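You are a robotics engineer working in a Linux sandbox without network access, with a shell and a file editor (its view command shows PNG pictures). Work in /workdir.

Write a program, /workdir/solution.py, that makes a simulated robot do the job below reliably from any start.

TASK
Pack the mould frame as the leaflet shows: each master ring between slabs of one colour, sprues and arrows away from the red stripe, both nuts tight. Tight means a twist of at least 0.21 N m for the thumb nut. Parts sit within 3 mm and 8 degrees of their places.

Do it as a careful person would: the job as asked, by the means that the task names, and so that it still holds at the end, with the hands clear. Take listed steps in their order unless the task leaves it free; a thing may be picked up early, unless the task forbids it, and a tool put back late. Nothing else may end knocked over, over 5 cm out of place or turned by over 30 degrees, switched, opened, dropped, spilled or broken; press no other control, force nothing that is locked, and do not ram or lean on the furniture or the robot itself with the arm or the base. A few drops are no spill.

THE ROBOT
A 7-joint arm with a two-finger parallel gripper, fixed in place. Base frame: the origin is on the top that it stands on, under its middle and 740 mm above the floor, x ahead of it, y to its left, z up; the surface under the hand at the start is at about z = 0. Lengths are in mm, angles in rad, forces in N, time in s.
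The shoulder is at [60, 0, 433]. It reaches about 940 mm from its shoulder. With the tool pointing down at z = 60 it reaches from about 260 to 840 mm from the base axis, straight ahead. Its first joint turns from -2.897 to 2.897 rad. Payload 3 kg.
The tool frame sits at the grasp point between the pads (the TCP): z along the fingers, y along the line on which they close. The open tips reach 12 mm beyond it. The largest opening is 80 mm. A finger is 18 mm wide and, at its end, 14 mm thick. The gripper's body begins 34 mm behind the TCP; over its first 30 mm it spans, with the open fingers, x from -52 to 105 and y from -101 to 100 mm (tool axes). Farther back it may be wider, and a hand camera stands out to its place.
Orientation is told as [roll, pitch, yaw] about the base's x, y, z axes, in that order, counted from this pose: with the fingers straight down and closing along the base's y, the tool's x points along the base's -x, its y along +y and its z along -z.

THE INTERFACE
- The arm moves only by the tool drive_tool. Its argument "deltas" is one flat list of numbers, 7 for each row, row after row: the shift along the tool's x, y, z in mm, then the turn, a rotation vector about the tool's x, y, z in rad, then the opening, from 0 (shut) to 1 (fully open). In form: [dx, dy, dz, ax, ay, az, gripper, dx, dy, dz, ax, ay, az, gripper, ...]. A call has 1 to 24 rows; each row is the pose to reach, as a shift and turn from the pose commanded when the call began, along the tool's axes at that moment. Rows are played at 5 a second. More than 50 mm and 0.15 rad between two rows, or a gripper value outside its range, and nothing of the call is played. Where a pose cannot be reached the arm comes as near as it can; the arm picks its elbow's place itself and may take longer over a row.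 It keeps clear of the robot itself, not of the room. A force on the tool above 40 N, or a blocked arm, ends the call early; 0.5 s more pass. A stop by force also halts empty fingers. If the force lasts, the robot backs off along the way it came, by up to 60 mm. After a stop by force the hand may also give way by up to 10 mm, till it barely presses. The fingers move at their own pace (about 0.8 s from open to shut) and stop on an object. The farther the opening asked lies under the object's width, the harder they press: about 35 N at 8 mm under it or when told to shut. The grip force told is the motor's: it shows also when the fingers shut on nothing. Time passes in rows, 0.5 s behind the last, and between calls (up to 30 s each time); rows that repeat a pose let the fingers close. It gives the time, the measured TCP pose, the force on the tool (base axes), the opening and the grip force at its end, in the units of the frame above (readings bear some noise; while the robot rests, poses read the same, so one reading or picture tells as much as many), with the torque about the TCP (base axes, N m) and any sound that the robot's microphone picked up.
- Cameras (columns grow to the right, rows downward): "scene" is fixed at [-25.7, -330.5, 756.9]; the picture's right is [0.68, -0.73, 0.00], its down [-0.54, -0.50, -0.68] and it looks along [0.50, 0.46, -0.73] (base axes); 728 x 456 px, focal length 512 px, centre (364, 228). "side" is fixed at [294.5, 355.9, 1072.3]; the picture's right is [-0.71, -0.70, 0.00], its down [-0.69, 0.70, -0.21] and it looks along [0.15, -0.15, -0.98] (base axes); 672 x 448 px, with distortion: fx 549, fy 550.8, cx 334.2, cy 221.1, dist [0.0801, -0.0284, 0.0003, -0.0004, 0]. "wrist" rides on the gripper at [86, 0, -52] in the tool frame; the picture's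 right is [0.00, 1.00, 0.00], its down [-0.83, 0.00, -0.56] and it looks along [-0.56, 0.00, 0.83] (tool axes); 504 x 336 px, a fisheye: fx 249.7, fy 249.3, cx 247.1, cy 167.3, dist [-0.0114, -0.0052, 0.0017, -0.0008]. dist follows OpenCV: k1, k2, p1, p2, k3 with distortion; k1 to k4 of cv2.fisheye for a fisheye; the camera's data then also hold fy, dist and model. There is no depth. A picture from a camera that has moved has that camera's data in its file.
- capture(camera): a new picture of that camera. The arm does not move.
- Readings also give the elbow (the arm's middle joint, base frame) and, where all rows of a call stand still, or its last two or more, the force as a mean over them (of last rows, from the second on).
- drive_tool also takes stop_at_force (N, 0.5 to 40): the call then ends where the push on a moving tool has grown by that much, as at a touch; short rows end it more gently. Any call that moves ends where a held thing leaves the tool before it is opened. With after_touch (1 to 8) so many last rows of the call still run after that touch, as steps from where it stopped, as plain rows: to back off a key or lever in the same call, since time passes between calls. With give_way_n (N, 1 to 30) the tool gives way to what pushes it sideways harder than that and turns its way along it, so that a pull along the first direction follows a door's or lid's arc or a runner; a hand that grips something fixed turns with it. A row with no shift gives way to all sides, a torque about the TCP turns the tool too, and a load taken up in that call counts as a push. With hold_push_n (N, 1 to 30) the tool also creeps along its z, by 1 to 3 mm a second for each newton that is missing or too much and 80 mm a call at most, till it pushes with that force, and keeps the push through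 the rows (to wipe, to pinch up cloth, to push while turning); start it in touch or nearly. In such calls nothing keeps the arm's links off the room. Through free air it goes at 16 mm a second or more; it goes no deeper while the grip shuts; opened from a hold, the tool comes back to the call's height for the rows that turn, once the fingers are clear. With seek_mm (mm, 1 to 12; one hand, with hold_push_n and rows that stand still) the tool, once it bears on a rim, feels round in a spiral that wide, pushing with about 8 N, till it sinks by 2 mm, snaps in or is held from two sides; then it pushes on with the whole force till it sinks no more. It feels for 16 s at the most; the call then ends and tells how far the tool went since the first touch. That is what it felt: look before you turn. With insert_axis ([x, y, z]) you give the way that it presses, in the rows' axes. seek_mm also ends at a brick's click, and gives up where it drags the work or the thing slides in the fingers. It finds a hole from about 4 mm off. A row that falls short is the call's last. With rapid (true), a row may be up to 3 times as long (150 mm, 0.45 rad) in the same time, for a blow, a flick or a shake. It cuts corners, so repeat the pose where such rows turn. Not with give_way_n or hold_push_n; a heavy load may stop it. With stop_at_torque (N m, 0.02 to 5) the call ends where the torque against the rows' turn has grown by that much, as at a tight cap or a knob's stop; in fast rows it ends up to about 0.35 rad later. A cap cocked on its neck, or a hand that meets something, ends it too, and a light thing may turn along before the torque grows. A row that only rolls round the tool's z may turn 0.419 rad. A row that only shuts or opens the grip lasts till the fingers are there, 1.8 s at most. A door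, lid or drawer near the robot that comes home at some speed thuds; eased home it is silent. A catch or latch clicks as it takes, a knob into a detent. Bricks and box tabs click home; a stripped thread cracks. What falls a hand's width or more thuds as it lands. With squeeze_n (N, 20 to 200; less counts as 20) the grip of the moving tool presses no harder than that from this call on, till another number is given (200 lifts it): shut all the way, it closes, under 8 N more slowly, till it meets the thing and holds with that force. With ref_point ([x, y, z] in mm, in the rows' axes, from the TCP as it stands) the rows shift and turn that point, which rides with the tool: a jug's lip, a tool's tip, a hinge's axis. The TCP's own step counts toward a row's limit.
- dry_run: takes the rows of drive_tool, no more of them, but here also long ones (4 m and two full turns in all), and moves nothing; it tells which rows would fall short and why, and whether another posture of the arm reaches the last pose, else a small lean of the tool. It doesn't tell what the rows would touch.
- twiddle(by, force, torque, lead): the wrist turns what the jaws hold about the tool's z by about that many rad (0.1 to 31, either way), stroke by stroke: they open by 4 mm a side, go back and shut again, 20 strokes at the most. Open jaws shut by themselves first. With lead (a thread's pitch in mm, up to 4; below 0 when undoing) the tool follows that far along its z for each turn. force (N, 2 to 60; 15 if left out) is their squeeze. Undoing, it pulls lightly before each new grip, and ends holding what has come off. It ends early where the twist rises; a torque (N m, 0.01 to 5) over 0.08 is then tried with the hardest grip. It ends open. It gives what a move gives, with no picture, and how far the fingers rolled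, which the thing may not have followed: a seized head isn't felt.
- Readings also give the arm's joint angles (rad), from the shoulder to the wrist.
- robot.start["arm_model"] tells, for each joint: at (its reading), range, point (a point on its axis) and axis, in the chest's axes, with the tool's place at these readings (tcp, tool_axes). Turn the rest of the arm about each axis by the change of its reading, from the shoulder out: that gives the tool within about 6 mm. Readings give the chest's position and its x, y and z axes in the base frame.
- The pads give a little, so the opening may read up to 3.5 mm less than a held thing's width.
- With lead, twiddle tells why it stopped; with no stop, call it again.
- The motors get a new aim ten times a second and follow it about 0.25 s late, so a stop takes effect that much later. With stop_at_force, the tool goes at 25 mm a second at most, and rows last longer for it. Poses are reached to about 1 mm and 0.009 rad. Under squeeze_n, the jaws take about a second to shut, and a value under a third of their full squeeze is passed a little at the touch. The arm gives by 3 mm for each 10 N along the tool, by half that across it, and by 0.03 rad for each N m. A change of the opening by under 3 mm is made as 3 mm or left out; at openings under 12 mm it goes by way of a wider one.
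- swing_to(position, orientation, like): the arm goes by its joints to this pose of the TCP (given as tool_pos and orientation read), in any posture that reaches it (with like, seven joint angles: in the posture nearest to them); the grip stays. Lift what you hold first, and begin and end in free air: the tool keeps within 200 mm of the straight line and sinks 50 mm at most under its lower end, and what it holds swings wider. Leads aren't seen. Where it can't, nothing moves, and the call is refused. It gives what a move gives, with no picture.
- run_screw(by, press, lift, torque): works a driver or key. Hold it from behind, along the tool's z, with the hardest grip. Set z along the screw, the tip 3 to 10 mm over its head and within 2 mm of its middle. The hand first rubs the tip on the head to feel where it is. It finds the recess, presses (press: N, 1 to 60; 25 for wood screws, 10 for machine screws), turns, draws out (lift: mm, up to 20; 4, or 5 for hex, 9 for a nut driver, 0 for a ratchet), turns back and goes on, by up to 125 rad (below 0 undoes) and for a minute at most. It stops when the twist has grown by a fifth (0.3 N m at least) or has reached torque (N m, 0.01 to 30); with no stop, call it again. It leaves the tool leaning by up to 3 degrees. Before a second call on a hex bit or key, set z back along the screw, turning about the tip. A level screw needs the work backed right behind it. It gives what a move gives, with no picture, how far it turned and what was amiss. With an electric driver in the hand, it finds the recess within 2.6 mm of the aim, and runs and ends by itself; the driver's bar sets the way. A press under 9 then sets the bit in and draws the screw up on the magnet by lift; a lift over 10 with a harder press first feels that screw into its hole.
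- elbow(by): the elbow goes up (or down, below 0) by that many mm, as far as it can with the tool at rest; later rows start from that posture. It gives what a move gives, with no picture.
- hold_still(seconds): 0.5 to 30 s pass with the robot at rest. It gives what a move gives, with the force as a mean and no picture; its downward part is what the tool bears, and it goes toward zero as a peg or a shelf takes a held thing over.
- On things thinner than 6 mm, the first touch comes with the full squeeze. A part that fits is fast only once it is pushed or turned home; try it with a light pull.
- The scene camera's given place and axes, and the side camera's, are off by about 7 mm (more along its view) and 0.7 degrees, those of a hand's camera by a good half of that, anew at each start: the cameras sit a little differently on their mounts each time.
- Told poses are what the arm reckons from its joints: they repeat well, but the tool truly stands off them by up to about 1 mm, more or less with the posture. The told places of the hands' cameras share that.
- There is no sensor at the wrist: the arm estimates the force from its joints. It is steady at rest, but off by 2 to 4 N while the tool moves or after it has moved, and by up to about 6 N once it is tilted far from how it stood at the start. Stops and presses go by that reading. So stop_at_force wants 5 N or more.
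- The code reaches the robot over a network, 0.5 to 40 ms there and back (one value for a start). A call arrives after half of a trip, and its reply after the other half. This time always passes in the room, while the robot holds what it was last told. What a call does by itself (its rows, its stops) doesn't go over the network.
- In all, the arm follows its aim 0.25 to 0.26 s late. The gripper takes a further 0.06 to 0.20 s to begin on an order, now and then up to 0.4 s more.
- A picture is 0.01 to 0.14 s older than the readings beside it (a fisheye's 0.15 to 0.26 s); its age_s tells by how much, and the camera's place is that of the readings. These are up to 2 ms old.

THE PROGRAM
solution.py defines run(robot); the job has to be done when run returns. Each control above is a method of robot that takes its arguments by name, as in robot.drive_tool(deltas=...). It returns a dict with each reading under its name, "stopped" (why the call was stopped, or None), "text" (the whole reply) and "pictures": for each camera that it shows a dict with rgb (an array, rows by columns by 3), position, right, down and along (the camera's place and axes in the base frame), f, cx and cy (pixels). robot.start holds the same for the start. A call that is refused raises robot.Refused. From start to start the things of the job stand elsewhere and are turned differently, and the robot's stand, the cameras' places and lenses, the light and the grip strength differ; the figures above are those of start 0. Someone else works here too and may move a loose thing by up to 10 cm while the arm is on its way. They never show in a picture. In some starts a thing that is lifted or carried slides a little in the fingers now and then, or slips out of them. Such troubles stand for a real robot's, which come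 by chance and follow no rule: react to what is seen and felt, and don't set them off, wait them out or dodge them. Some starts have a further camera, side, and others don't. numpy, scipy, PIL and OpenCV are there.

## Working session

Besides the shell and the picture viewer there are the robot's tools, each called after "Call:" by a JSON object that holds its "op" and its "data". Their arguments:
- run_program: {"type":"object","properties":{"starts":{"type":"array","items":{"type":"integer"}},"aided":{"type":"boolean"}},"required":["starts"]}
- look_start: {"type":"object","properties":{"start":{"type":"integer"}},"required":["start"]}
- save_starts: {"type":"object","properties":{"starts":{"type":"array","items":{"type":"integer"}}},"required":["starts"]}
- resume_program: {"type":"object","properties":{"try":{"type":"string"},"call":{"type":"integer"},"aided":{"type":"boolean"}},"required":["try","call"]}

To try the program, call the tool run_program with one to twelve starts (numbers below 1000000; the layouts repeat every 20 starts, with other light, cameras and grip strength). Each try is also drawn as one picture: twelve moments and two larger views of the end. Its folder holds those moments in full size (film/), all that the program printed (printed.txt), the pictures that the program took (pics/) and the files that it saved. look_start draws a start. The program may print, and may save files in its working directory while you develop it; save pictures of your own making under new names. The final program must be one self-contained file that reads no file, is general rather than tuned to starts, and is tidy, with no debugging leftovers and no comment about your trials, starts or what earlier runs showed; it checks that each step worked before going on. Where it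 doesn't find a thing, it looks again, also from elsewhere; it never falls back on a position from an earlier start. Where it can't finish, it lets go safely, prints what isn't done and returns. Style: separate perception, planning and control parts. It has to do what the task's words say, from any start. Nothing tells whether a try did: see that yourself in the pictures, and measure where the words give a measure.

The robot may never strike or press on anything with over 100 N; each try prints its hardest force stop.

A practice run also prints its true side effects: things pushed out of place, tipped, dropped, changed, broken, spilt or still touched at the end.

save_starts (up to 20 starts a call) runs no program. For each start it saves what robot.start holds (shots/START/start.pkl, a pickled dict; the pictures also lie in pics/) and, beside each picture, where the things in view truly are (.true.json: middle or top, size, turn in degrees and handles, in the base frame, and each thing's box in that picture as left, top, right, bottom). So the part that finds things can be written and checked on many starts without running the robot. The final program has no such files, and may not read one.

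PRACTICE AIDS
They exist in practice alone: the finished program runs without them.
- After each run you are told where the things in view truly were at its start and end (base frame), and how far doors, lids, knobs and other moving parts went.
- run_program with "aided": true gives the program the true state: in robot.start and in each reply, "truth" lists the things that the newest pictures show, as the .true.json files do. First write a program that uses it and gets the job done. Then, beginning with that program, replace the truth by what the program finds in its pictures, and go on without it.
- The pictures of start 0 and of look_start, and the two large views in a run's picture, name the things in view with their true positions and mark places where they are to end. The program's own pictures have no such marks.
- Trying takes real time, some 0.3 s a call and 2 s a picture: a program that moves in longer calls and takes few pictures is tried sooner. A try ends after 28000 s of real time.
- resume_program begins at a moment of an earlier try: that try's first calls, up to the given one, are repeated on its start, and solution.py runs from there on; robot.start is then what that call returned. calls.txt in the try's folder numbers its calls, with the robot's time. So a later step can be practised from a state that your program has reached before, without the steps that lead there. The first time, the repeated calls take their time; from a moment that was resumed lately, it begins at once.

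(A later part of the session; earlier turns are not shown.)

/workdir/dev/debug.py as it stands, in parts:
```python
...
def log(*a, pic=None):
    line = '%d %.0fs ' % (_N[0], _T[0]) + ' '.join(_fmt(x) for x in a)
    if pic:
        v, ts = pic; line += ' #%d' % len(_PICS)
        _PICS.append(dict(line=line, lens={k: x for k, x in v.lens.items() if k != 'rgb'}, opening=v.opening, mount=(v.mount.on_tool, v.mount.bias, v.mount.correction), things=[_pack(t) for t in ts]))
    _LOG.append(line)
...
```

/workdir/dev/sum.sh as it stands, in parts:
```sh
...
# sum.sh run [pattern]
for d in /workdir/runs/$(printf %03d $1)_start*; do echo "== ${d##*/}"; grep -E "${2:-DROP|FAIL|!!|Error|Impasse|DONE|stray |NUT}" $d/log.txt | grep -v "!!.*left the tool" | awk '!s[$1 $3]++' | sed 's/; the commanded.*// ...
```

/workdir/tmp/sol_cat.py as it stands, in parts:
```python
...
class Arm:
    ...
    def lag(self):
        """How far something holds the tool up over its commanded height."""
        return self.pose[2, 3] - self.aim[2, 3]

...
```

Call:
{"op": "run_program", "data": {"starts": [3,28,20,22,29,36,37,33], "aided": true}}

```text
start 3: the program ran to its end; ended at 1229 s after 686 calls; force stops 0; side effects: none; picture: runs/031_start3/film.png
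truly, at the start (base frame, mm): guide pin middle [744.0, -361.0, 23.0], turned 26.0 degrees; guide pin middle [690.0, -388.0, 23.0], turned 26.0 degrees; window frame middle [212.0, -175.0, 6.0], turned 180.0 degrees; window frame middle [167.0, -295.0, 6.0], turned -177.0 degrees; pink rubber bed middle [634.0, -155.0, 6.0], turned 165.0 degrees; pink rubber cover middle [709.0, -242.0, 6.0], turned -180.0 degrees; master ring middle [451.0, -79.0, 5.0], turned 72.0 degrees; orange rubber bed middle [582.0, -27.0, 6.0], turned 172.0 degrees; orange rubber cover middle [815.0, -280.0, 6.0], turned 165.0 degrees; master ring middle [486.0, -145.0, 5.0], turned 54.0 degrees; blue rubber bed middle [754.0, -72.0, 6.0], turned -159.0 degrees; blue rubber cover middle [642.0, -243.0, 6.0], turned -170.0 degrees; master ring middle [402.0, -138.0, 5.0], turned 94.0 degrees; press plate middle [460.0, -370.0, 14.0], turned 175.0 degrees; thumb nut middle [307.0, -384.0, 8.0], turned 2.0 degrees; thumb nut middle [192.0, -408.0, 8.0], turned -16.0 degrees
truly, at the end (base frame, mm): guide pin middle [556.0, -215.0, 24.0], turned 55.0 degrees; window frame middle [212.0, -175.0, 6.0], turned 180.0 degrees; window frame middle [460.0, -244.0, 20.0], turned 180.0 degrees; pink rubber bed middle [518.0, -244.0, 20.0], turned 180.0 degrees; pink rubber cover middle [709.0, -242.0, 6.0], turned -180.0 degrees; master ring middle [538.0, -178.0, 9.0], turned -57.0 degrees; orange rubber bed middle [460.0, -244.0, 20.0], turned 180.0 degrees; orange rubber cover middle [815.0, -280.0, 6.0], turned 165.0 degrees; master ring middle [518.0, -249.0, 26.0], turned 180.0 degrees; blue rubber bed middle [402.0, -244.0, 20.0], turned 180.0 degrees; blue rubber cover middle [642.0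, -243.0, 6.0], turned -170.0 degrees; master ring middle [461.0, -248.0, 26.0], turned 1.0 degrees; press plate middle [460.0, -370.0, 14.0], turned 175.0 degrees; thumb nut middle [307.0, -384.0, 8.0], turned 2.0 degrees; thumb nut middle [192.0, -408.0, 8.0], turned -16.0 degrees; frame base plate middle [460.0, -244.0, 29.0], turned -180.0 degrees
guide pin: dropped
orange bed: dropped
master ring: dropped
master ring: the fingers missed the master ring
master ring: stopped in row 6: the force on the tool changed by as much as was asked; the commanded pose now lies on the row's line, as far along as the tool got
master ring: the hand cannot get at the master ring
master ring: the hand cannot get at the master ring
master ring: the master ring is gone from its place
master ring: dropped
master ring: stopped in row 6: the force on the tool changed by as much as was asked; the commanded pose now lies on the row's line, as far along as the tool got
master ring: the hand cannot get at the master ring
master ring: the hand cannot get at the master ring
master ring: the hand cannot get at the master ring
master ring: stopped in row 7: the force on the tool changed by as much as was asked; the commanded pose now lies on the row's line, as far along as the tool got
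master ring: the hand cannot get at the master ring
master ring: the hand cannot get at the master ring
master ring: the hand cannot get at the master ring
master ring: stopped in row 6: the force on the tool changed by as much as was asked; the commanded pose now lies on the row's line, as far along as the tool got
master ring: the hand cannot get at the master ring
master ring: stopped in row 7: the force on the tool changed by as much as was asked; the commanded pose now lies on the row's line, as far along as the tool got
master ring: the hand cannot get at the master ring

start 28: the program ran to its end; ended at 1543 s after 1012 calls; force stops 0; side effects: none; picture: runs/031_start28/film.png
truly, at the start (base frame, mm): guide pin middle [358.0, 748.0, 23.0], turned 87.0 degrees; guide pin middle [356.0, 688.0, 23.0], turned 87.0 degrees; window frame middle [54.0, 315.0, 6.0], turned -90.0 degrees; window frame middle [275.0, 192.0, 6.0], turned -80.0 degrees; pink rubber bed middle [91.0, 626.0, 6.0], turned -60.0 degrees; pink rubber cover middle [280.0, 706.0, 6.0], turned -96.0 degrees; master ring middle [75.0, 506.0, 5.0], turned 146.0 degrees; orange rubber bed middle [122.0, 714.0, 6.0], turned -93.0 degrees; orange rubber cover middle [275.0, 787.0, 6.0], turned -124.0 degrees; master ring middle [155.0, 468.0, 5.0], turned -171.0 degrees; blue rubber bed middle [120.0, 813.0, 6.0], turned -105.0 degrees; blue rubber cover middle [265.0, 628.0, 6.0], turned -87.0 degrees; master ring middle [128.0, 364.0, 5.0], turned -176.0 degrees; press plate middle [364.0, 442.0, 14.0], turned -87.0 degrees; thumb nut middle [371.0, 294.0, 8.0], turned 89.0 degrees; thumb nut middle [388.0, 240.0, 8.0], turned 77.0 degrees
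truly, at the end (base frame, mm): guide pin middle [272.0, 364.0, 24.0], turned 20.0 degrees; guide pin middle [215.0, 556.0, 24.0], turned 85.0 degrees; window frame middle [244.0, 460.0, 32.0], turned -90.0 degrees; window frame middle [243.0, 460.0, 20.0], turned -90.0 degrees; pink rubber bed middle [243.0, 519.0, 20.0], turned -90.0 degrees; pink rubber cover middle [243.0, 519.0, 32.0], turned -90.0 degrees; master ring middle [248.0, 519.0, 26.0], turned -90.0 degrees; orange rubber bed middle [244.0, 461.0, 20.0], turned -90.0 degrees; orange rubber cover middle [244.0, 461.0, 32.0], turned -90.0 degrees; master ring middle [248.0, 461.0, 26.0], turned -90.0 degrees; blue rubber bed middle [243.0, 403.0, 20.0], turned -90.0 degrees; blue rubber cover middle [243.0, 403.0, 32.0], turned -90.0 degrees; master ring middle [248.0, 403.0, 26.0], turned -90.0 degrees; press plate middle [243.0, 460.0, 52.0], turned -90.0 degrees; thumb nut middle [244.0, 556.0, 52.0], turned -28.0 degrees; thumb nut middle [244.0, 364.0, 52.0], turned -66.0 degrees
pink bed: dropped
blue bed: dropped
master ring: dropped
master ring: stopped in row 6: the force on the tool changed by as much as was asked; the commanded pose now lies on the row's line, as far along as the tool got
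master ring: stopped in row 6: the force on the tool changed by as much as was asked; the commanded pose now lies on the row's line, as far along as the tool got
window frame: dropped
orange cover: dropped
blue cover: dropped
press plate: dropped

start 20: the program ran to its end; ended at 1686 s after 1111 calls; force stops 0; side effects: none; picture: runs/031_start20/film.png
truly, at the start (base frame, mm): guide pin middle [744.0, 278.0, 23.0], turned 43.0 degrees; guide pin middle [700.0, 237.0, 23.0], turned 43.0 degrees; window frame middle [235.0, 15.0, 6.0], turned -135.0 degrees; window frame middle [333.0, -85.0, 6.0], turned -129.0 degrees; pink rubber bed middle [508.0, 389.0, 6.0], turned -99.0 degrees; pink rubber cover middle [682.0, 325.0, 6.0], turned -137.0 degrees; master ring middle [441.0, 310.0, 5.0], turned 104.0 degrees; orange rubber bed middle [631.0, 390.0, 6.0], turned -138.0 degrees; orange rubber cover middle [749.0, 405.0, 6.0], turned -162.0 degrees; master ring middle [414.0, 234.0, 5.0], turned 135.0 degrees; blue rubber bed middle [539.0, 505.0, 6.0], turned -168.0 degrees; blue rubber cover middle [623.0, 258.0, 6.0], turned -133.0 degrees; master ring middle [364.0, 172.0, 5.0], turned 105.0 degrees; press plate middle [592.0, 69.0, 14.0], turned -133.0 degrees; thumb nut middle [482.0, -88.0, 8.0], turned 61.0 degrees; thumb nut middle [409.0, -151.0, 8.0], turned 82.0 degrees
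truly, at the end (base frame, mm): guide pin middle [450.0, 64.0, 24.0], turned 5.0 degrees; guide pin middle [545.0, 241.0, 24.0], turned 58.0 degrees; window frame middle [498.0, 153.0, 32.0], turned -135.0 degrees; window frame middle [497.0, 152.0, 20.0], turned -135.0 degrees; pink rubber bed middle [538.0, 194.0, 20.0], turned -135.0 degrees; pink rubber cover middle [539.0, 194.0, 32.0], turned -135.0 degrees; master ring middle [460.0, 108.0, 26.0], turned -135.0 degrees; orange rubber bed middle [498.0, 152.0, 20.0], turned -135.0 degrees; orange rubber cover middle [497.0, 153.0, 32.0], turned -135.0 degrees; master ring middle [542.0, 191.0, 26.0], turned -135.0 degrees; blue rubber bed middle [457.0, 112.0, 20.0], turned -135.0 degrees; blue rubber cover middle [456.0, 112.0, 32.0], turned -135.0 degrees; master ring middle [501.0, 150.0, 26.0], turned -135.0 degrees; press plate middle [498.0, 153.0, 52.0], turned -135.0 degrees; thumb nut middle [430.0, 85.0, 52.0], turned -80.0 degrees; thumb nut middle [566.0, 220.0, 52.0], turned 29.0 degrees
window frame: dropped
pink bed: dropped
orange bed: dropped
blue bed: dropped
master ring: dropped
master ring: the hand cannot get at the master ring
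pink cover: dropped
press plate: dropped
thumb nut: dropped

start 22: the program ran to its end; ended at 1529 s after 1035 calls; force stops 1, the hardest at 40 N; side effects: none; picture: runs/031_start22/film.png
truly, at the start (base frame, mm): guide pin middle [793.0, 184.0, 23.0], turned 42.0 degrees; guide pin middle [749.0, 144.0, 23.0], turned 42.0 degrees; window frame middle [253.0, 6.0, 6.0], turned -153.0 degrees; window frame middle [375.0, -112.0, 6.0], turned -138.0 degrees; pink rubber bed middle [546.0, 346.0, 6.0], turned -101.0 degrees; pink rubber cover middle [716.0, 278.0, 6.0], turned -132.0 degrees; master ring middle [496.0, 279.0, 5.0], turned 106.0 degrees; orange rubber bed middle [589.0, 428.0, 6.0], turned -168.0 degrees; orange rubber cover middle [785.0, 319.0, 6.0], turned -158.0 degrees; master ring middle [458.0, 195.0, 5.0], turned 119.0 degrees; blue rubber bed middle [666.0, 357.0, 6.0], turned -135.0 degrees; blue rubber cover middle [665.0, 233.0, 6.0], turned -134.0 degrees; master ring middle [420.0, 134.0, 5.0], turned 125.0 degrees; press plate middle [601.0, 22.0, 14.0], turned -135.0 degrees; thumb nut middle [515.0, -107.0, 8.0], turned 36.0 degrees; thumb nut middle [423.0, -188.0, 8.0], turned 31.0 degrees
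truly, at the end (base frame, mm): guide pin middle [486.0, 29.0, 24.0], turned -21.0 degrees; guide pin middle [580.0, 206.0, 24.0], turned 56.0 degrees; window frame middle [533.0, 118.0, 32.0], turned -135.0 degrees; window frame middle [533.0, 118.0, 20.0], turned -135.0 degrees; pink rubber bed middle [574.0, 159.0, 20.0], turned -135.0 degrees; pink rubber cover middle [574.0, 159.0, 32.0], turned -135.0 degrees; master ring middle [496.0, 73.0, 26.0], turned -134.0 degrees; orange rubber bed middle [533.0, 118.0, 20.0], turned -135.0 degrees; orange rubber cover middle [533.0, 118.0, 32.0], turned -135.0 degrees; master ring middle [577.0, 156.0, 26.0], turned -134.0 degrees; blue rubber bed middle [493.0, 77.0, 20.0], turned -135.0 degrees; blue rubber cover middle [492.0, 77.0, 32.0], turned -135.0 degrees; master ring middle [536.0, 114.0, 26.0], turned -135.0 degrees; press plate middle [533.0, 118.0, 52.0], turned -135.0 degrees; thumb nut middle [465.0, 49.0, 52.0], turned -17.0 degrees; thumb nut middle [601.0, 185.0, 52.0], turned -105.0 degrees
guide pin: dropped
orange bed: stopped in row 2: the force on the tool passed its limit at 40 N (the readings are from after the stop); the commanded pose is now the measured one
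master ring: dropped
master ring: the hand cannot get at the master ring
master ring: the hand cannot get at the master ring
master ring: the hand cannot get at the master ring
press plate: dropped
thumb nut: dropped

start 29: the program ran to its end; ended at 1888 s after 1255 calls; force stops 1, the hardest at 40 N; side effects: none; picture: runs/031_start29/film.png
truly, at the start (base frame, mm): guide pin middle [762.0, 244.0, 23.0], turned 45.0 degrees; guide pin middle [719.0, 201.0, 23.0], turned 45.0 degrees; window frame middle [233.0, 71.0, 6.0], turned -134.0 degrees; window frame middle [315.0, -54.0, 6.0], turned -138.0 degrees; pink rubber bed middle [465.0, 392.0, 6.0], turned -103.0 degrees; pink rubber cover middle [676.0, 334.0, 6.0], turned -154.0 degrees; master ring middle [414.0, 301.0, 5.0], turned 139.0 degrees; orange rubber bed middle [589.0, 444.0, 6.0], turned -141.0 degrees; orange rubber cover middle [781.0, 411.0, 6.0], turned -120.0 degrees; master ring middle [419.0, 226.0, 5.0], turned 156.0 degrees; blue rubber bed middle [654.0, 503.0, 6.0], turned -109.0 degrees; blue rubber cover middle [647.0, 263.0, 6.0], turned -134.0 degrees; master ring middle [339.0, 188.0, 5.0], turned 129.0 degrees; press plate middle [583.0, 44.0, 14.0], turned -135.0 degrees; thumb nut middle [473.0, -75.0, 8.0], turned 58.0 degrees; thumb nut middle [413.0, -145.0, 8.0], turned 64.0 degrees
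truly, at the end (base frame, mm): guide pin middle [450.0, 64.0, 24.0], turned 81.0 degrees; guide pin middle [545.0, 241.0, 24.0], turned 62.0 degrees; window frame middle [497.0, 153.0, 32.0], turned -135.0 degrees; window frame middle [498.0, 153.0, 20.0], turned -135.0 degrees; pink rubber bed middle [538.0, 194.0, 20.0], turned -135.0 degrees; pink rubber cover middle [538.0, 194.0, 32.0], turned -135.0 degrees; master ring middle [500.0, 149.0, 26.0], turned -135.0 degrees; orange rubber bed middle [498.0, 153.0, 20.0], turned -135.0 degrees; orange rubber cover middle [497.0, 153.0, 32.0], turned -135.0 degrees; master ring middle [459.0, 109.0, 26.0], turned -135.0 degrees; blue rubber bed middle [456.0, 112.0, 20.0], turned -135.0 degrees; blue rubber cover middle [456.0, 112.0, 32.0], turned -135.0 degrees; press plate middle [497.0, 153.0, 52.0], turned -135.0 degrees; thumb nut middle [430.0, 85.0, 52.0], turned 4.0 degrees; thumb nut middle [565.0, 221.0, 52.0], turned -72.0 degrees; frame base plate middle [497.0, 153.0, 29.0], turned -135.0 degrees
guide pin: dropped
guide pin: stopped in row 7: the held thing left the tool; the commanded pose is now the measured one
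window frame: dropped
window frame: stopped in row 3: the held thing left the tool; the commanded pose is now the measured one
pink bed: dropped
master ring: dropped
master ring: stopped in row 2: the held thing left the tool; the commanded pose is now the measured one
master ring: dropped
pink cover: stopped in row 2: the force on the tool passed its limit at 40 N (the readings are from after the stop); the commanded pose is now the measured one
orange cover: dropped
thumb nut: dropped

start 36: the program ran to its end; ended at 1210 s after 671 calls; force stops 0; side effects: mf lower0 is still touched; picture: runs/031_start36/film.png
truly, at the start (base frame, mm): guide pin middle [691.0, -345.0, 23.0], turned 21.0 degrees; guide pin middle [635.0, -366.0, 23.0], turned 21.0 degrees; window frame middle [326.0, -59.0, 6.0], turned 175.0 degrees; window frame middle [174.0, -273.0, 6.0], turned 160.0 degrees; pink rubber bed middle [627.0, -173.0, 6.0], turned -165.0 degrees; pink rubber cover middle [717.0, -264.0, 6.0], turned 166.0 degrees; master ring middle [548.0, -111.0, 5.0], turned 100.0 degrees; orange rubber bed middle [646.0, -26.0, 6.0], turned 146.0 degrees; orange rubber cover middle [840.0, -292.0, 6.0], turned 159.0 degrees; master ring middle [453.0, -149.0, 5.0], turned 78.0 degrees; blue rubber bed middle [823.0, -108.0, 6.0], turned -177.0 degrees; blue rubber cover middle [635.0, -261.0, 6.0], turned -169.0 degrees; master ring middle [378.0, -153.0, 5.0], turned 98.0 degrees; press plate middle [437.0, -364.0, 14.0], turned 178.0 degrees; thumb nut middle [282.0, -392.0, 8.0], turned -17.0 degrees; thumb nut middle [200.0, -449.0, 8.0], turned -18.0 degrees
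truly, at the end (base frame, mm): guide pin middle [364.0, -273.0, 24.0], turned -10.0 degrees; guide pin middle [556.0, -215.0, 24.0], turned 18.0 degrees; window frame middle [326.0, -59.0, 6.0], turned 175.0 degrees; window frame middle [461.0, -244.0, 20.0], turned -180.0 degrees; pink rubber bed middle [520.0, -243.0, 35.0], turned 180.0 degrees; pink rubber cover middle [518.0, -244.0, 20.0], turned -180.0 degrees; master ring middle [548.0, -111.0, 5.0], turned 100.0 degrees; orange rubber bed middle [646.0, -26.0, 6.0], turned 146.0 degrees; orange rubber cover middle [840.0, -292.0, 6.0], turned 159.0 degrees; master ring middle [453.0, -149.0, 5.0], turned 78.0 degrees; blue rubber bed middle [823.0, -108.0, 6.0], turned -177.0 degrees; blue rubber cover middle [635.0, -261.0, 6.0], turned -169.0 degrees; master ring middle [378.0, -153.0, 5.0], turned 98.0 degrees; press plate middle [437.0, -364.0, 14.0], turned 178.0 degrees; thumb nut middle [282.0, -392.0, 8.0], turned -17.0 degrees; thumb nut middle [200.0, -449.0, 8.0], turned -18.0 degrees
window frame: dropped
pink bed: dropped
pink bed: the pink bed does not sit in its place
pink bed: the hand cannot get at the pink bed
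pink bed: the hand cannot get at the pink bed
pink bed: the hand cannot get at the pink bed
pink bed: the pink bed does not go in
pink bed: the hand cannot get at the pink bed
pink bed: the pink bed does not go in
pink bed: the hand cannot get at the pink bed
pink bed: the pink bed does not go in
pink bed: the hand cannot get at the pink bed
pink bed: the pink bed does not go in

start 37: the program ran to its end; ended at 1569 s after 1110 calls; force stops 0; side effects: none; picture: runs/031_start37/film.png
truly, at the start (base frame, mm): guide pin middle [805.0, 267.0, 23.0], turned 38.0 degrees; guide pin middle [758.0, 230.0, 23.0], turned 38.0 degrees; window frame middle [232.0, 34.0, 6.0], turned -133.0 degrees; window frame middle [348.0, -87.0, 6.0], turned -132.0 degrees; pink rubber bed middle [435.0, 339.0, 6.0], turned -139.0 degrees; pink rubber cover middle [736.0, 145.0, 6.0], turned -162.0 degrees; master ring middle [428.0, 238.0, 5.0], turned 123.0 degrees; orange rubber bed middle [500.0, 408.0, 6.0], turned -128.0 degrees; orange rubber cover middle [822.0, 337.0, 6.0], turned -133.0 degrees; master ring middle [500.0, 243.0, 5.0], turned 126.0 degrees; blue rubber bed middle [738.0, 388.0, 6.0], turned -115.0 degrees; blue rubber cover middle [682.0, 275.0, 6.0], turned -112.0 degrees; master ring middle [377.0, 167.0, 5.0], turned 123.0 degrees; press plate middle [611.0, 15.0, 14.0], turned -139.0 degrees; thumb nut middle [492.0, -84.0, 8.0], turned 35.0 degrees; thumb nut middle [448.0, -194.0, 8.0], turned 6.0 degrees
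truly, at the end (base frame, mm): guide pin middle [485.0, 29.0, 24.0], turned -28.0 degrees; guide pin middle [580.0, 206.0, 24.0], turned 55.0 degrees; window frame middle [533.0, 118.0, 32.0], turned -135.0 degrees; window frame middle [533.0, 118.0, 20.0], turned -135.0 degrees; pink rubber bed middle [574.0, 159.0, 20.0], turned -135.0 degrees; pink rubber cover middle [574.0, 160.0, 32.0], turned -135.0 degrees; master ring middle [536.0, 115.0, 26.0], turned -135.0 degrees; orange rubber bed middle [533.0, 118.0, 20.0], turned -135.0 degrees; orange rubber cover middle [533.0, 118.0, 32.0], turned -135.0 degrees; master ring middle [496.0, 74.0, 26.0], turned -135.0 degrees; blue rubber bed middle [492.0, 77.0, 20.0], turned -135.0 degrees; blue rubber cover middle [492.0, 78.0, 32.0], turned -135.0 degrees; master ring middle [577.0, 156.0, 26.0], turned -135.0 degrees; press plate middle [533.0, 118.0, 52.0], turned -135.0 degrees; thumb nut middle [601.0, 185.0, 52.0], turned 85.0 degrees; thumb nut middle [465.0, 50.0, 57.0], turned 126.0 degrees
window frame: dropped
blue bed: dropped
window frame: dropped
press plate: dropped
thumb nut: dropped
thumb nut: the thumb nut does not sit in its place
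thumb nut: dropped

start 33: the program ran to its end; ended at 1577 s after 1031 calls; force stops 0; side effects: none; picture: runs/031_start33/film.png
truly, at the start (base frame, mm): guide pin middle [789.0, 227.0, 23.0], turned 62.0 degrees; guide pin middle [761.0, 174.0, 23.0], turned 62.0 degrees; window frame middle [244.0, 81.0, 6.0], turned -141.0 degrees; window frame middle [351.0, -72.0, 6.0], turned -132.0 degrees; pink rubber bed middle [536.0, 334.0, 6.0], turned -131.0 degrees; pink rubber cover middle [739.0, 280.0, 6.0], turned -136.0 degrees; master ring middle [494.0, 267.0, 5.0], turned 151.0 degrees; orange rubber bed middle [670.0, 327.0, 6.0], turned -144.0 degrees; orange rubber cover middle [805.0, 364.0, 6.0], turned -115.0 degrees; master ring middle [544.0, 252.0, 5.0], turned 136.0 degrees; blue rubber bed middle [666.0, 460.0, 6.0], turned -115.0 degrees; blue rubber cover middle [640.0, 239.0, 6.0], turned -130.0 degrees; master ring middle [418.0, 169.0, 5.0], turned 144.0 degrees; press plate middle [634.0, 35.0, 14.0], turned -133.0 degrees; thumb nut middle [476.0, -97.0, 8.0], turned 63.0 degrees; thumb nut middle [441.0, -158.0, 8.0], turned 36.0 degrees
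truly, at the end (base frame, mm): guide pin middle [486.0, 28.0, 24.0], turned 60.0 degrees; guide pin middle [581.0, 205.0, 24.0], turned 70.0 degrees; window frame middle [533.0, 117.0, 32.0], turned -135.0 degrees; window frame middle [533.0, 117.0, 20.0], turned -135.0 degrees; pink rubber bed middle [575.0, 158.0, 20.0], turned -135.0 degrees; pink rubber cover middle [574.0, 158.0, 32.0], turned -135.0 degrees; master ring middle [496.0, 73.0, 26.0], turned 44.0 degrees; orange rubber bed middle [533.0, 117.0, 20.0], turned -135.0 degrees; orange rubber cover middle [533.0, 117.0, 32.0], turned -135.0 degrees; master ring middle [536.0, 115.0, 26.0], turned -135.0 degrees; blue rubber bed middle [492.0, 77.0, 20.0], turned -136.0 degrees; blue rubber cover middle [492.0, 76.0, 32.0], turned -135.0 degrees; master ring middle [578.0, 155.0, 26.0], turned -135.0 degrees; press plate middle [534.0, 117.0, 52.0], turned -135.0 degrees; thumb nut middle [601.0, 185.0, 52.0], turned 18.0 degrees; thumb nut middle [465.0, 49.0, 52.0], turned -78.0 degrees
guide pin: dropped
blue bed: the blue bed is gone from its place
blue bed: stopped in row 1: the held thing left the tool; the commanded pose is now the measured one
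blue bed: the fingers are empty
master ring: dropped
master ring: dropped
master ring: dropped
window frame: dropped
pink cover: stopped in row 7: the force on the tool changed by as much as was asked; the commanded pose now lies on the row's line, as far along as the tool got
orange cover: dropped
press plate: dropped
thumb nut: dropped
thumb nut: stopped in row 22: the held thing left the tool; the commanded pose is now the measured one
thumb nut: dropped
```

```bash
cd /workdir; f(){ grep -v "survey\|strays" runs/031_start$1/log.txt | awk '!s[$1 $3]++' | sed 's/; the commanded.*//' ; }; f 37 | sed -n '/step 14/,$p' | cut -c1-250 | grep -v "stroke\|inhand" | head -50
```

```text
662 1014s == step 14 thumb nut real 1196
665 1018s confirm thumb nut [('thumb nut', '[-0.95 -0.39 0.00|0 0 0]', '0.66', '1.00')] #137
665 1018s grasp 1.34 [0.0 0.0 16.0|yaw -45.0 tilt 180.0]
668 1022s confirm thumb nut [0.04 0.10 0.00|0 0 0] 0.59 0.89 #138
671 1026s shut 28.80 [-0.43 -0.07 0.01|-0 1 -1] 0.51 #139
675 1037s DROP 37 53 [-46.30 20.75 77.78|4 -3 -250]
675 1037s FAIL dropped
676 1037s recover 0.00 [580.6 135.1 93.8|yaw 165.5 tilt 179.8] #140
687 1051s stray thumb nut [572.7 115.2 44.0|yaw -88.6 tilt 0.0] 0.63 0.80 0.55 0.88 #141
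690 1069s confirm thumb nut [-0.82 -0.50 0.00|0 0 0] 0.72 0.96 #147
690 1069s grasp 3.31 [0.0 0.0 16.0|yaw 45.0 tilt 180.0]
693 1072s confirm thumb nut [-0.46 -0.52 0.00|0 0 0] 0.77 0.98 #148
696 1076s shut 29.10 [-0.58 -0.57 0.15|1 -5 1] 0.65 #149
700 1086s align [-0.26 1.32 -0.14|2 -1 -4] mould [-0.13 -0.55 0.17|1 -1 6] 0.52 #150
706 1093s sunk -0.26 (2.10 -1.00 -1.80)
707 1094s preload 1.64 (-1.40 -1.30 3.10)
803 1214s torque True 0.14 (0.05 -0.09 0.08 0.06 0.06 0.09 -0.05 0.05 0.01 0.03 0.02 0.05 0.03 -0.03 0.01 0.11 0.09 0.12 0.12 0.23 0.16 0.27 0.33 -0.03 0.05 -0.01 -0.18 0.24 0.37 0.16 0.27 0.13 0.13 -0.19 0.20 0.62 0.50)
806 1217s NUT [(124.0, 51.0)] [(-179.0, 44.0)] [(86.0, 44.0)] 38.00
811 1222s placed [0.49 -0.29 -0.18|2 -2 0] 0.52 0.88 #151
811 1222s FAIL the thumb nut does not sit in its place
812 1222s recover 80.00 [616.0 215.3 100.2|yaw 63.9 tilt 179.9] #152
822 1234s stray thumb nut [600.7 185.1 42.5|yaw -123.2 tilt 0.0] 0.79 0.79 0.47 0.93 #153
848 1277s torque True 0.11 (0.07 0.27 0.39 0.46 0.33 0.34 0.13 -0.03 0.20 0.54 0.35 0.23 0.14 0.32)
851 1280s NUT [(124.0, 51.0)] [(-179.0, 44.0)] [(85.0, 44.0)] 39.00
852 1280s == step 15 thumb nut real 1658
856 1286s confirm thumb nut [('thumb nut', '[-0.35 -0.37 0.00|0 0 0]', '0.67', '0.99')] #159
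856 1286s grasp 1.39 [0.0 0.0 16.0|yaw -30.0 tilt 180.0]
859 1291s confirm thumb nut [0.30 0.40 0.00|0 0 0] 0.64 0.90 #160
862 1295s shut 29.10 [-0.42 0.08 0.34|2 1 2] 0.47 #161
866 1307s DROP 44 47 [96.02 -0.05 67.75|1 -1 118]
866 1307s FAIL dropped
867 1307s recover 0.00 [465.1 49.7 84.1|yaw -158.2 tilt 179.7] #162
878 1322s stray thumb nut [464.8 49.4 50.6|yaw 163.1 tilt 0.0] 0.75 0.79 0.51 0.86 #163
942 1399s torque False 0.14 (-0.07 -0.12 -0.08 -0.04 0.04 0.04 0.02 0.04 0.07 0.04 0.02 0.01 0.01 0.07 0.10 -0.01 -0.05 -0.20 -0.18 -0.07 -0.03 -0.12 -0.17 -0.09 -0.03 -0.04 -0.03 0.04 0.08 0.12 0.07 -0.04 -0.05 -0.10 -0.12 -0.06 -0.03 0.02 0.04 0.12
1006 1464s torque False 0.13 (0.10 0.19 0.20 0.14 0.11 0.12 0.06 0.03 -0.02 0.02 0.00 -0.02 -0.03 -0.02 -0.03 0.03 -0.03 -0.11 -0.08 0.05 -0.02 -0.05 0.05 -0.01 -0.02 -0.01 0.06 0.03 0.10 0.06 0.11 0.06 0.10 0.02 0.02 -0.03 -0.06 0.01 0.05 -0.08 0.00
1070 1529s torque False 0.18 (-0.04 -0.10 -0.05 -0.02 0.09 0.04 -0.01 -0.01 0.06 0.01 -0.00 -0.11 -0.02 -0.04 -0.12 -0.13 -0.10 -0.09 -0.21 -0.12 -0.17 -0.13 -0.03 0.02 0.07 -0.03 -0.00 -0.07 0.06 0.08 0.05 -0.03 0.12 -0.03 -0.02 -0.00 0.08 0.06 0.06
1106 1566s torque True -0.03 (0.11 0.25 0.21 0.11 0.22 0.21 0.20 0.22 0.18 0.20 0.18 0.19 0.21 0.20 0.26 0.25 0.21 0.17 0.12 0.16 0.26 0.33 0.28 0.18)
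1109 1568s NUT [(124.0, 51.0)] [(-179.0, 44.0)] [(126.0, 49.0)] 358.00
1110 1569s DONE
1110 1569s real 2212.96 cpu 237.87
```

```bash
cd /workdir && cat > dev/lg.sh <<'EOF'
#!/bin/bash
# lg.sh run_start from-regex to-regex [width] [lines] [exclude]
r=${1%_*};k=${1#*_}
grep -v "survey\|strays" /workdir/runs/$(printf %03d $r)_start$k/log.txt | awk '!s[$1 $3]++' | sed 's/; the commanded.*//' | sed -n "/$2/,/$3/p" | grep -vE "${6:-stroke|FAIL stopped}" | cut -c1-${4:-170} | head -${5:-40}
EOF
chmod +x dev/lg.sh; dev/lg.sh 31_36 "step 3" "cannot get"; dev/lg.sh 31_22 "step 4" "step 5" 170 22;  dev/lg.sh 31_29 "step 10" "step 11" 170 22
```

```text
190 303s == step 3 pink bed real 450
193 308s confirm pink bed [('pink bed', '[0.98 0.47 0.00|0 0 10]', '0.88', '0.99')] #40
193 308s grasp 7.20 [0.0 0.0 16.0|yaw 180.0 tilt 180.0]
196 312s confirm pink bed [0.13 -0.07 0.00|0 0 5] 0.74 0.86 #41
199 316s shut 58.10 [-0.55 0.16 0.28|4 2 1] 0.76 #42
201 320s DROP 6 16 [-79.67 -14.46 66.49|1 2 55]
201 320s FAIL dropped
202 320s recover 0.00 [539.3 -228.8 82.8|yaw 3.5 tilt 179.7] #43
213 336s stray pink cover [629.8 -187.9 0.0|yaw -153.4 tilt 0.0] 0.39 0.42 0.56 1.00 #44
213 336s stock pink cover [630.1 -187.6 0.0|yaw -153.5 tilt 0.0] 0.51 1.00
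216 361s confirm pink cover [('pink cover', '[-0.17 0.18 0.00|0 0 3]', '0.97', '0.92')] #50
216 361s grasp 7.45 [0.0 0.0 16.0|yaw 180.0 tilt 180.0]
219 366s confirm pink cover [0.23 0.08 0.00|0 0 -1] 0.89 0.77 #51
222 370s shut 58.10 [-0.43 -0.08 0.24|-0 4 -7] 0.82 #52
225 376s inhand [-0.09 0.06 -0.07|-1 -6 -6] 0.82 [-0.05 0.05 -0.06|-1 -6 -5] 0.82 
225 376s align [-0.33 0.18 -0.00|-2 7 8] mould [0.14 0.03 -0.12|-1 2 -3] 0.86 #53
230 382s sunk -0.26 (0.60 1.30 -0.50)
239 392s pressed -0.03 (0.10 2.80 5.70)
244 396s placed [-0.66 -0.01 -0.01|-1 1 -4] 0.41 0.92 #54
244 396s FAIL the pink bed does not sit in its place
245 396s recover 79.90 [538.1 -242.7 99.6|yaw 0.3 tilt 179.8] #55
255 411s stray pink cover [518.3 -242.5 14.0|yaw -179.5 tilt 0.0] 0.81 0.97 0.38 0.88 #56
258 429s confirm pink cover [('pink cover', '[-1.4 2.1 0.0|yaw 180.0 tilt 0.0]', '0.41', '1.00')] #62
258 429s fetch [17.0 0.0 14.0|yaw -0.0 tilt 180.0] [632.2 -188.9 0.0|yaw 26.5 tilt 0.0] [650.2 -188.9 0.0|yaw 71.5 tilt 0.0] tools [647.5 -181.4 14.0|yaw 26.5 tilt 180.0]
261 440s confirm pink cover [-2.37 1.57 0.00|0 0 2] 0.40 0.94 #63
264 444s shut 58.10 [0.54 0.84 0.61|-5 3 2] 0.38 #64
267 448s inhand [0.29 -0.00 -0.26|1 -1 1] 0.40 [0.55 -0.24 -0.46|0 -3 0] 0.39 
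280 461s confirm pink cover [-0.08 0.72 0.00|0 0 -4] 0.76 0.91 #65
290 475s stray pink cover [518.4 -242.8 14.0|yaw -179.2 tilt 0.0] 0.75 0.97 0.39 0.91 #66
290 475s FAIL the hand cannot get at the pink bed
220 353s == step 4 orange bed real 533
223 357s confirm orange bed [('orange bed', '[-0.23 -0.42 0.00|0 0 -3]', '0.90', '0.73')] #47
223 357s grasp 6.29 [0.0 0.0 16.0|yaw -90.0 tilt 180.0]
226 362s confirm orange bed [-0.20 0.12 0.00|0 0 1] 0.76 0.71 #48
229 366s shut 42.90 [0.21 -0.12 0.15|1 3 -1] 0.75 #49
233 373s inhand [0.01 -0.13 -0.10|-1 -0 -2] 0.75 [0.02 -0.13 -0.11|-1 -0 -2] 0.74 
233 373s align [-0.61 0.72 0.08|-1 -2 7] mould [-0.27 0.21 -0.05|3 -2 1] 0.64 #50
237 377s sunk 0.42 (2.40 1.90 0.30)
246 387s !! drive_tool stopped in row 2: the force on the tool passed its limit at 40 N (the readings are from after the stop)
247 387s recover 13.90 [532.4 118.6 38.7|yaw 135.4 tilt 179.8] #51
258 399s stray orange bed [532.2 117.7 14.0|yaw -134.1 tilt 0.0] 0.78 0.89 0.55 0.93 #52
266 423s pressed 0.70 (-1.50 1.40 7.90)
267 424s == step 5 blue bed real 600
758 1183s == step 10 pink cover real 1345
761 1187s confirm pink cover [('pink cover', '[-0.76 -0.06 0.00|0 0 -0]', '0.95', '0.92')] #196
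761 1187s grasp 6.69 [0.0 0.0 16.0|yaw 180.0 tilt 180.0]
764 1192s confirm pink cover [0.34 0.04 0.00|0 0 -4] 0.86 0.78 #197
767 1196s shut 58.00 [-0.47 -0.11 0.43|-1 -3 5] 0.93 #198
770 1202s inhand [0.13 -0.07 0.16|-1 6 -2] 0.79 [0.10 -0.07 0.14|-1 6 -2] 0.80 
770 1202s align [0.48 0.15 -0.82|2 -2 6] mould [-0.13 -0.01 -0.62|-5 5 5] 0.62 #199
778 1211s !! drive_tool stopped in row 2: the force on the tool passed its limit at 40 N (the readings are from after the stop)
779 1211s recover 57.70 [538.2 193.2 50.7|yaw 45.6 tilt 179.4] #200
782 1217s inhand [0.04 0.12 -0.04|-1 -3 7] 0.87 [0.03 0.12 -0.05|-1 -3 7] 0.87 
801 1242s stray pink cover [676.3 333.2 0.0|yaw -153.3 tilt 0.0] 0.98 0.98 0.75 0.92 #201
804 1262s confirm pink cover [('pink cover', '[0.01 0.20 0.00|0 -0 1]', '0.94', '0.91')] #207
804 1262s grasp 6.68 [0.0 0.0 16.0|yaw 180.0 tilt 180.0]
807 1267s confirm pink cover [-0.29 -0.03 0.00|0 0 -5] 0.93 0.78 #208
810 1271s shut 58.00 [-0.03 -0.09 0.06|3 -0 -11] 0.84 #209
813 1276s inhand [0.11 -0.04 0.11|1 5 5] 0.77 [0.05 -0.04 0.07|1 5 5] 0.77 
813 1276s align [0.05 0.21 -0.71|2 -3 -2] mould [-0.17 0.23 -0.31|-5 7 3] 0.51 #210
821 1286s sunk -0.13 (-0.30 -0.80 0.10)
830 1296s pressed 0.08 (-1.30 -0.20 5.10)
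835 1301s placed [-0.73 -0.10 -0.22|-2 2 -3] 0.97 0.91 #211
835 1301s == step 11 orange cover real 1454
```

```bash
cd /workdir && r(){ awk -v a=$2 -v b=$3 '$1>=a && $1<=b' runs/031_start$1/replies.txt | sed -E 's/ q \[[^]]*\]//; s/drive_tool //; s/ M \[[^]]*\]//' | cut -c1-170; }; r 22 235 246; r 22 262 266; r 29 772 778; grep -c "40 N" runs/02[5-9]*/log.txt runs/03*/log.txt | grep -v ":0"
```

```text
235 {} rows 2 t 375.4 p [533.1, 118.1, 42.7] o [0.002, -0.004, 2.363] F [1.9, 2.4, 0.3] g 42.9 35.1 | 
236 {} rows 2 t 376.3 p [533.0, 118.0, 40.5] o [0.002, -0.004, 2.363] F [2.2, 2.4, 0.1] g 42.9 35.3 | 
237 {} rows 2 t 377.2 p [533.1, 118.0, 39.2] o [0.0, -0.004, 2.363] F [2.4, 1.9, 0.3] g 42.9 35.2 | 
238 {} rows 3 t 378.6 p [533.1, 118.0, 39.2] o [0.0, -0.004, 2.363] F [2.2, 1.9, 0.6] g 51.0 0.1 | mean force: [2.2, 1.91, 0.57]
239 {} rows 5 t 380.1 p [532.8, 118.7, 58.1] o [0.0, -0.004, 2.363] F [2.2, 2.3, -0.3] g 51.0 0.1 | mean force: [2.14, 2.28, -0.26]
240 {} rows 3 t 381.6 p [532.8, 118.7, 58.1] o [0.0, -0.004, 2.363] F [2.1, 2.2, -0.2] g 13.9 0.1 | mean force: [2.16, 2.24, -0.23]
241 {} rows 2 t 382.5 p [532.5, 118.4, 48.1] o [0.0, -0.004, 2.363] F [0.6, 0.5, 0.0] g 13.9 0.0 | 
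242 {} rows 2 t 383.4 p [532.8, 118.4, 45.6] o [0.0, -0.004, 2.363] F [0.5, 0.9, 0.7] g 13.9 0.1 | 
243 {} rows 2 t 384.3 p [532.6, 118.5, 43.0] o [0.002, -0.004, 2.363] F [1.0, 1.4, 1.0] g 13.9 0.1 | 
244 {} rows 2 t 385.2 p [532.6, 118.4, 40.9] o [0.0, -0.004, 2.363] F [1.1, 1.0, 1.3] g 13.9 0.1 | 
245 {} rows 2 t 386.1 p [532.3, 118.6, 38.7] o [0.0, -0.004, 2.363] F [0.5, 1.2, 3.3] g 13.9 0.1 | 
246 {} rows 2 t 387.0 p [532.4, 118.6, 38.7] o [0.0, -0.004, 2.363] F [-0.3, 1.6, 1.9] g 13.9 0.0 | stops so far: 1, the hardest at 40 N / stopped in row 2: the force on 
262 {} rows 2 t 419.5 p [532.8, 118.1, 45.5] o [0.0, -0.002, -0.255] F [0.8, 1.5, 0.7] g 13.6 0.2 | stops so far: 1, the hardest at 40 N
263 {} rows 2 t 420.4 p [533.2, 118.3, 42.7] o [0.0, -0.002, -0.255] F [0.8, 1.6, 1.3] g 13.6 0.2 | stops so far: 1, the hardest at 40 N
264 {} rows 2 t 421.3 p [533.0, 118.3, 40.7] o [0.0, -0.002, -0.255] F [1.0, 1.8, 1.0] g 13.6 0.1 | stops so far: 1, the hardest at 40 N
265 {} rows 2 t 422.2 p [532.8, 118.2, 38.8] o [0.0, -0.002, -0.255] F [0.5, 2.1, 2.3] g 13.6 0.1 | stops so far: 1, the hardest at 40 N
266 {} rows 2 t 423.1 p [532.8, 118.2, 38.7] o [0.0, 0.0, -0.255] F [-1.5, 1.4, 7.9] g 13.6 0.1 | stops so far: 1, the hardest at 40 N
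772 {} rows 4 t 1204.6 p [538.5, 193.0, 56.8] o [-0.003, 0.007, 0.796] F [2.3, -0.8, 1.5] g 58.0 44.7 | mean force: [2.31, -0.83, 1.23]
773 {} rows 4 t 1205.9 p [538.6, 193.0, 56.8] o [-0.003, 0.007, 0.796] F [0.8, -0.9, -0.8] g 58.0 43.8 | mean force: [0.88, -0.78, -0.74]
774 {} rows 4 t 1207.3 p [538.7, 192.9, 57.1] o [-0.003, 0.007, 0.796] F [0.5, 0.2, -1.0] g 58.0 44.3 | mean force: [0.55, 0.3, -1.12]
775 {} rows 4 t 1208.6 p [538.4, 192.8, 56.6] o [-0.003, 0.007, 0.796] F [0.1, -1.2, 0.2] g 58.0 44.3 | mean force: [0.45, -0.97, 0.27]
776 {} rows 2 t 1209.5 p [538.4, 193.0, 54.4] o [-0.003, 0.007, 0.796] F [-0.6, -0.1, 0.9] g 58.0 44.0 | 
777 {} rows 2 t 1210.4 p [538.6, 193.4, 52.5] o [-0.004, 0.007, 0.794] F [0.0, 0.1, 1.3] g 58.0 43.9 | 
778 {} rows 2 t 1211.4 p [538.2, 193.2, 50.7] o [-0.004, 0.009, 0.796] F [0.7, -0.9, -0.3] g 57.7 44.2 | stops so far: 1, the hardest at 40 N / stopped in row 2: the forc
runs/028_start0/log.txt:4
runs/028_start13/log.txt:2
runs/028_start7/log.txt:2
runs/028_start8/log.txt:8
runs/030_start8/log.txt:8
runs/031_start22/log.txt:2
runs/031_start29/log.txt:2
```

```bash
cd /workdir && cat > tmp/t2.py <<'EOF'
import re,sys,glob,numpy as np,ast
import matplotlib
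EOF
python3 tmp/t2.py 2>&1 | tail -1; cat > tmp/t2.py <<'EOF'
import re,sys,glob,numpy as np,ast,cv2
def rows(d):
    out=[]
    for l in open(d+'/replies.txt'):
        m=re.match(r'(\d+) drive_tool \{\} rows (\d+) t \S+ p (\[.*?\]) o (\[.*?\]) F (\[.*?\]) M (\[.*?\]) g (\S+) (\S+) q (\[.*?\])',l)
        if m: out.append((int(m[1]),int(m[2]),*[ast.literal_eval(m[k]) for k in range(3,10)]))
    return out
def strokes(d):
    R={r[0]:r for r in rows(d)}
    for l in open(d+'/log.txt'):
        if ' torque ' in l:
            w=l.split();n=int(w[0]);k=len(w)-5
            free=[R[i] for i in range(n-k-8,n-k)];S=[R[i] for i in range(n-k+1,n+1)]
            yield w[3],free,S
if __name__=='__main__':
    ims=[]
    for d in sorted(sum([glob.glob(a) for a in sys.argv[1:]],[])):
        for ok,free,S in strokes(d):
            A=free+S;yaw=np.unwrap([r[3][2] for r in A]);lag=yaw+0.08*np.arange(len(A));lag-=lag[2:8].mean()
            tq=np.array([r[5][2] for r in A]);tq-=tq[:8].mean();w=np.array([r[6] for r in A])
            im=np.full((200,310,3),255,np.uint8)
            for y in (0,.21): cv2.line(im,(0,int(150-y*200)),(310,int(150-y*200)),(200,200,200))
            for v,c in ((tq,(0,0,255)),(lag/.03,(255,0,0)),(np.clip((w-28.6)/2,-1,.7),(0,160,0))): cv2.polylines(im,[np.int32(np.c_[5*np.arange(len(v)),150-200*v])],False,c,1,cv2.LINE_AA)
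            cv2.putText(im,d[-10:]+' '+ok,(50,12),0,.4,(0,0,0));im[:,-1]=0;im[-1]=0;ims.append(im)
    while len(ims)%5: ims.append(ims[0]*0)
    cv2.imwrite('tmp/a.png',np.vstack([np.hstack(ims[i:i+5]) for i in range(0,len(ims),5)]))
EOF
python3 tmp/t2.py 'runs/031_*' 'runs/030_*'
```

```text
ModuleNotFoundError: No module named 'matplotlib'
```

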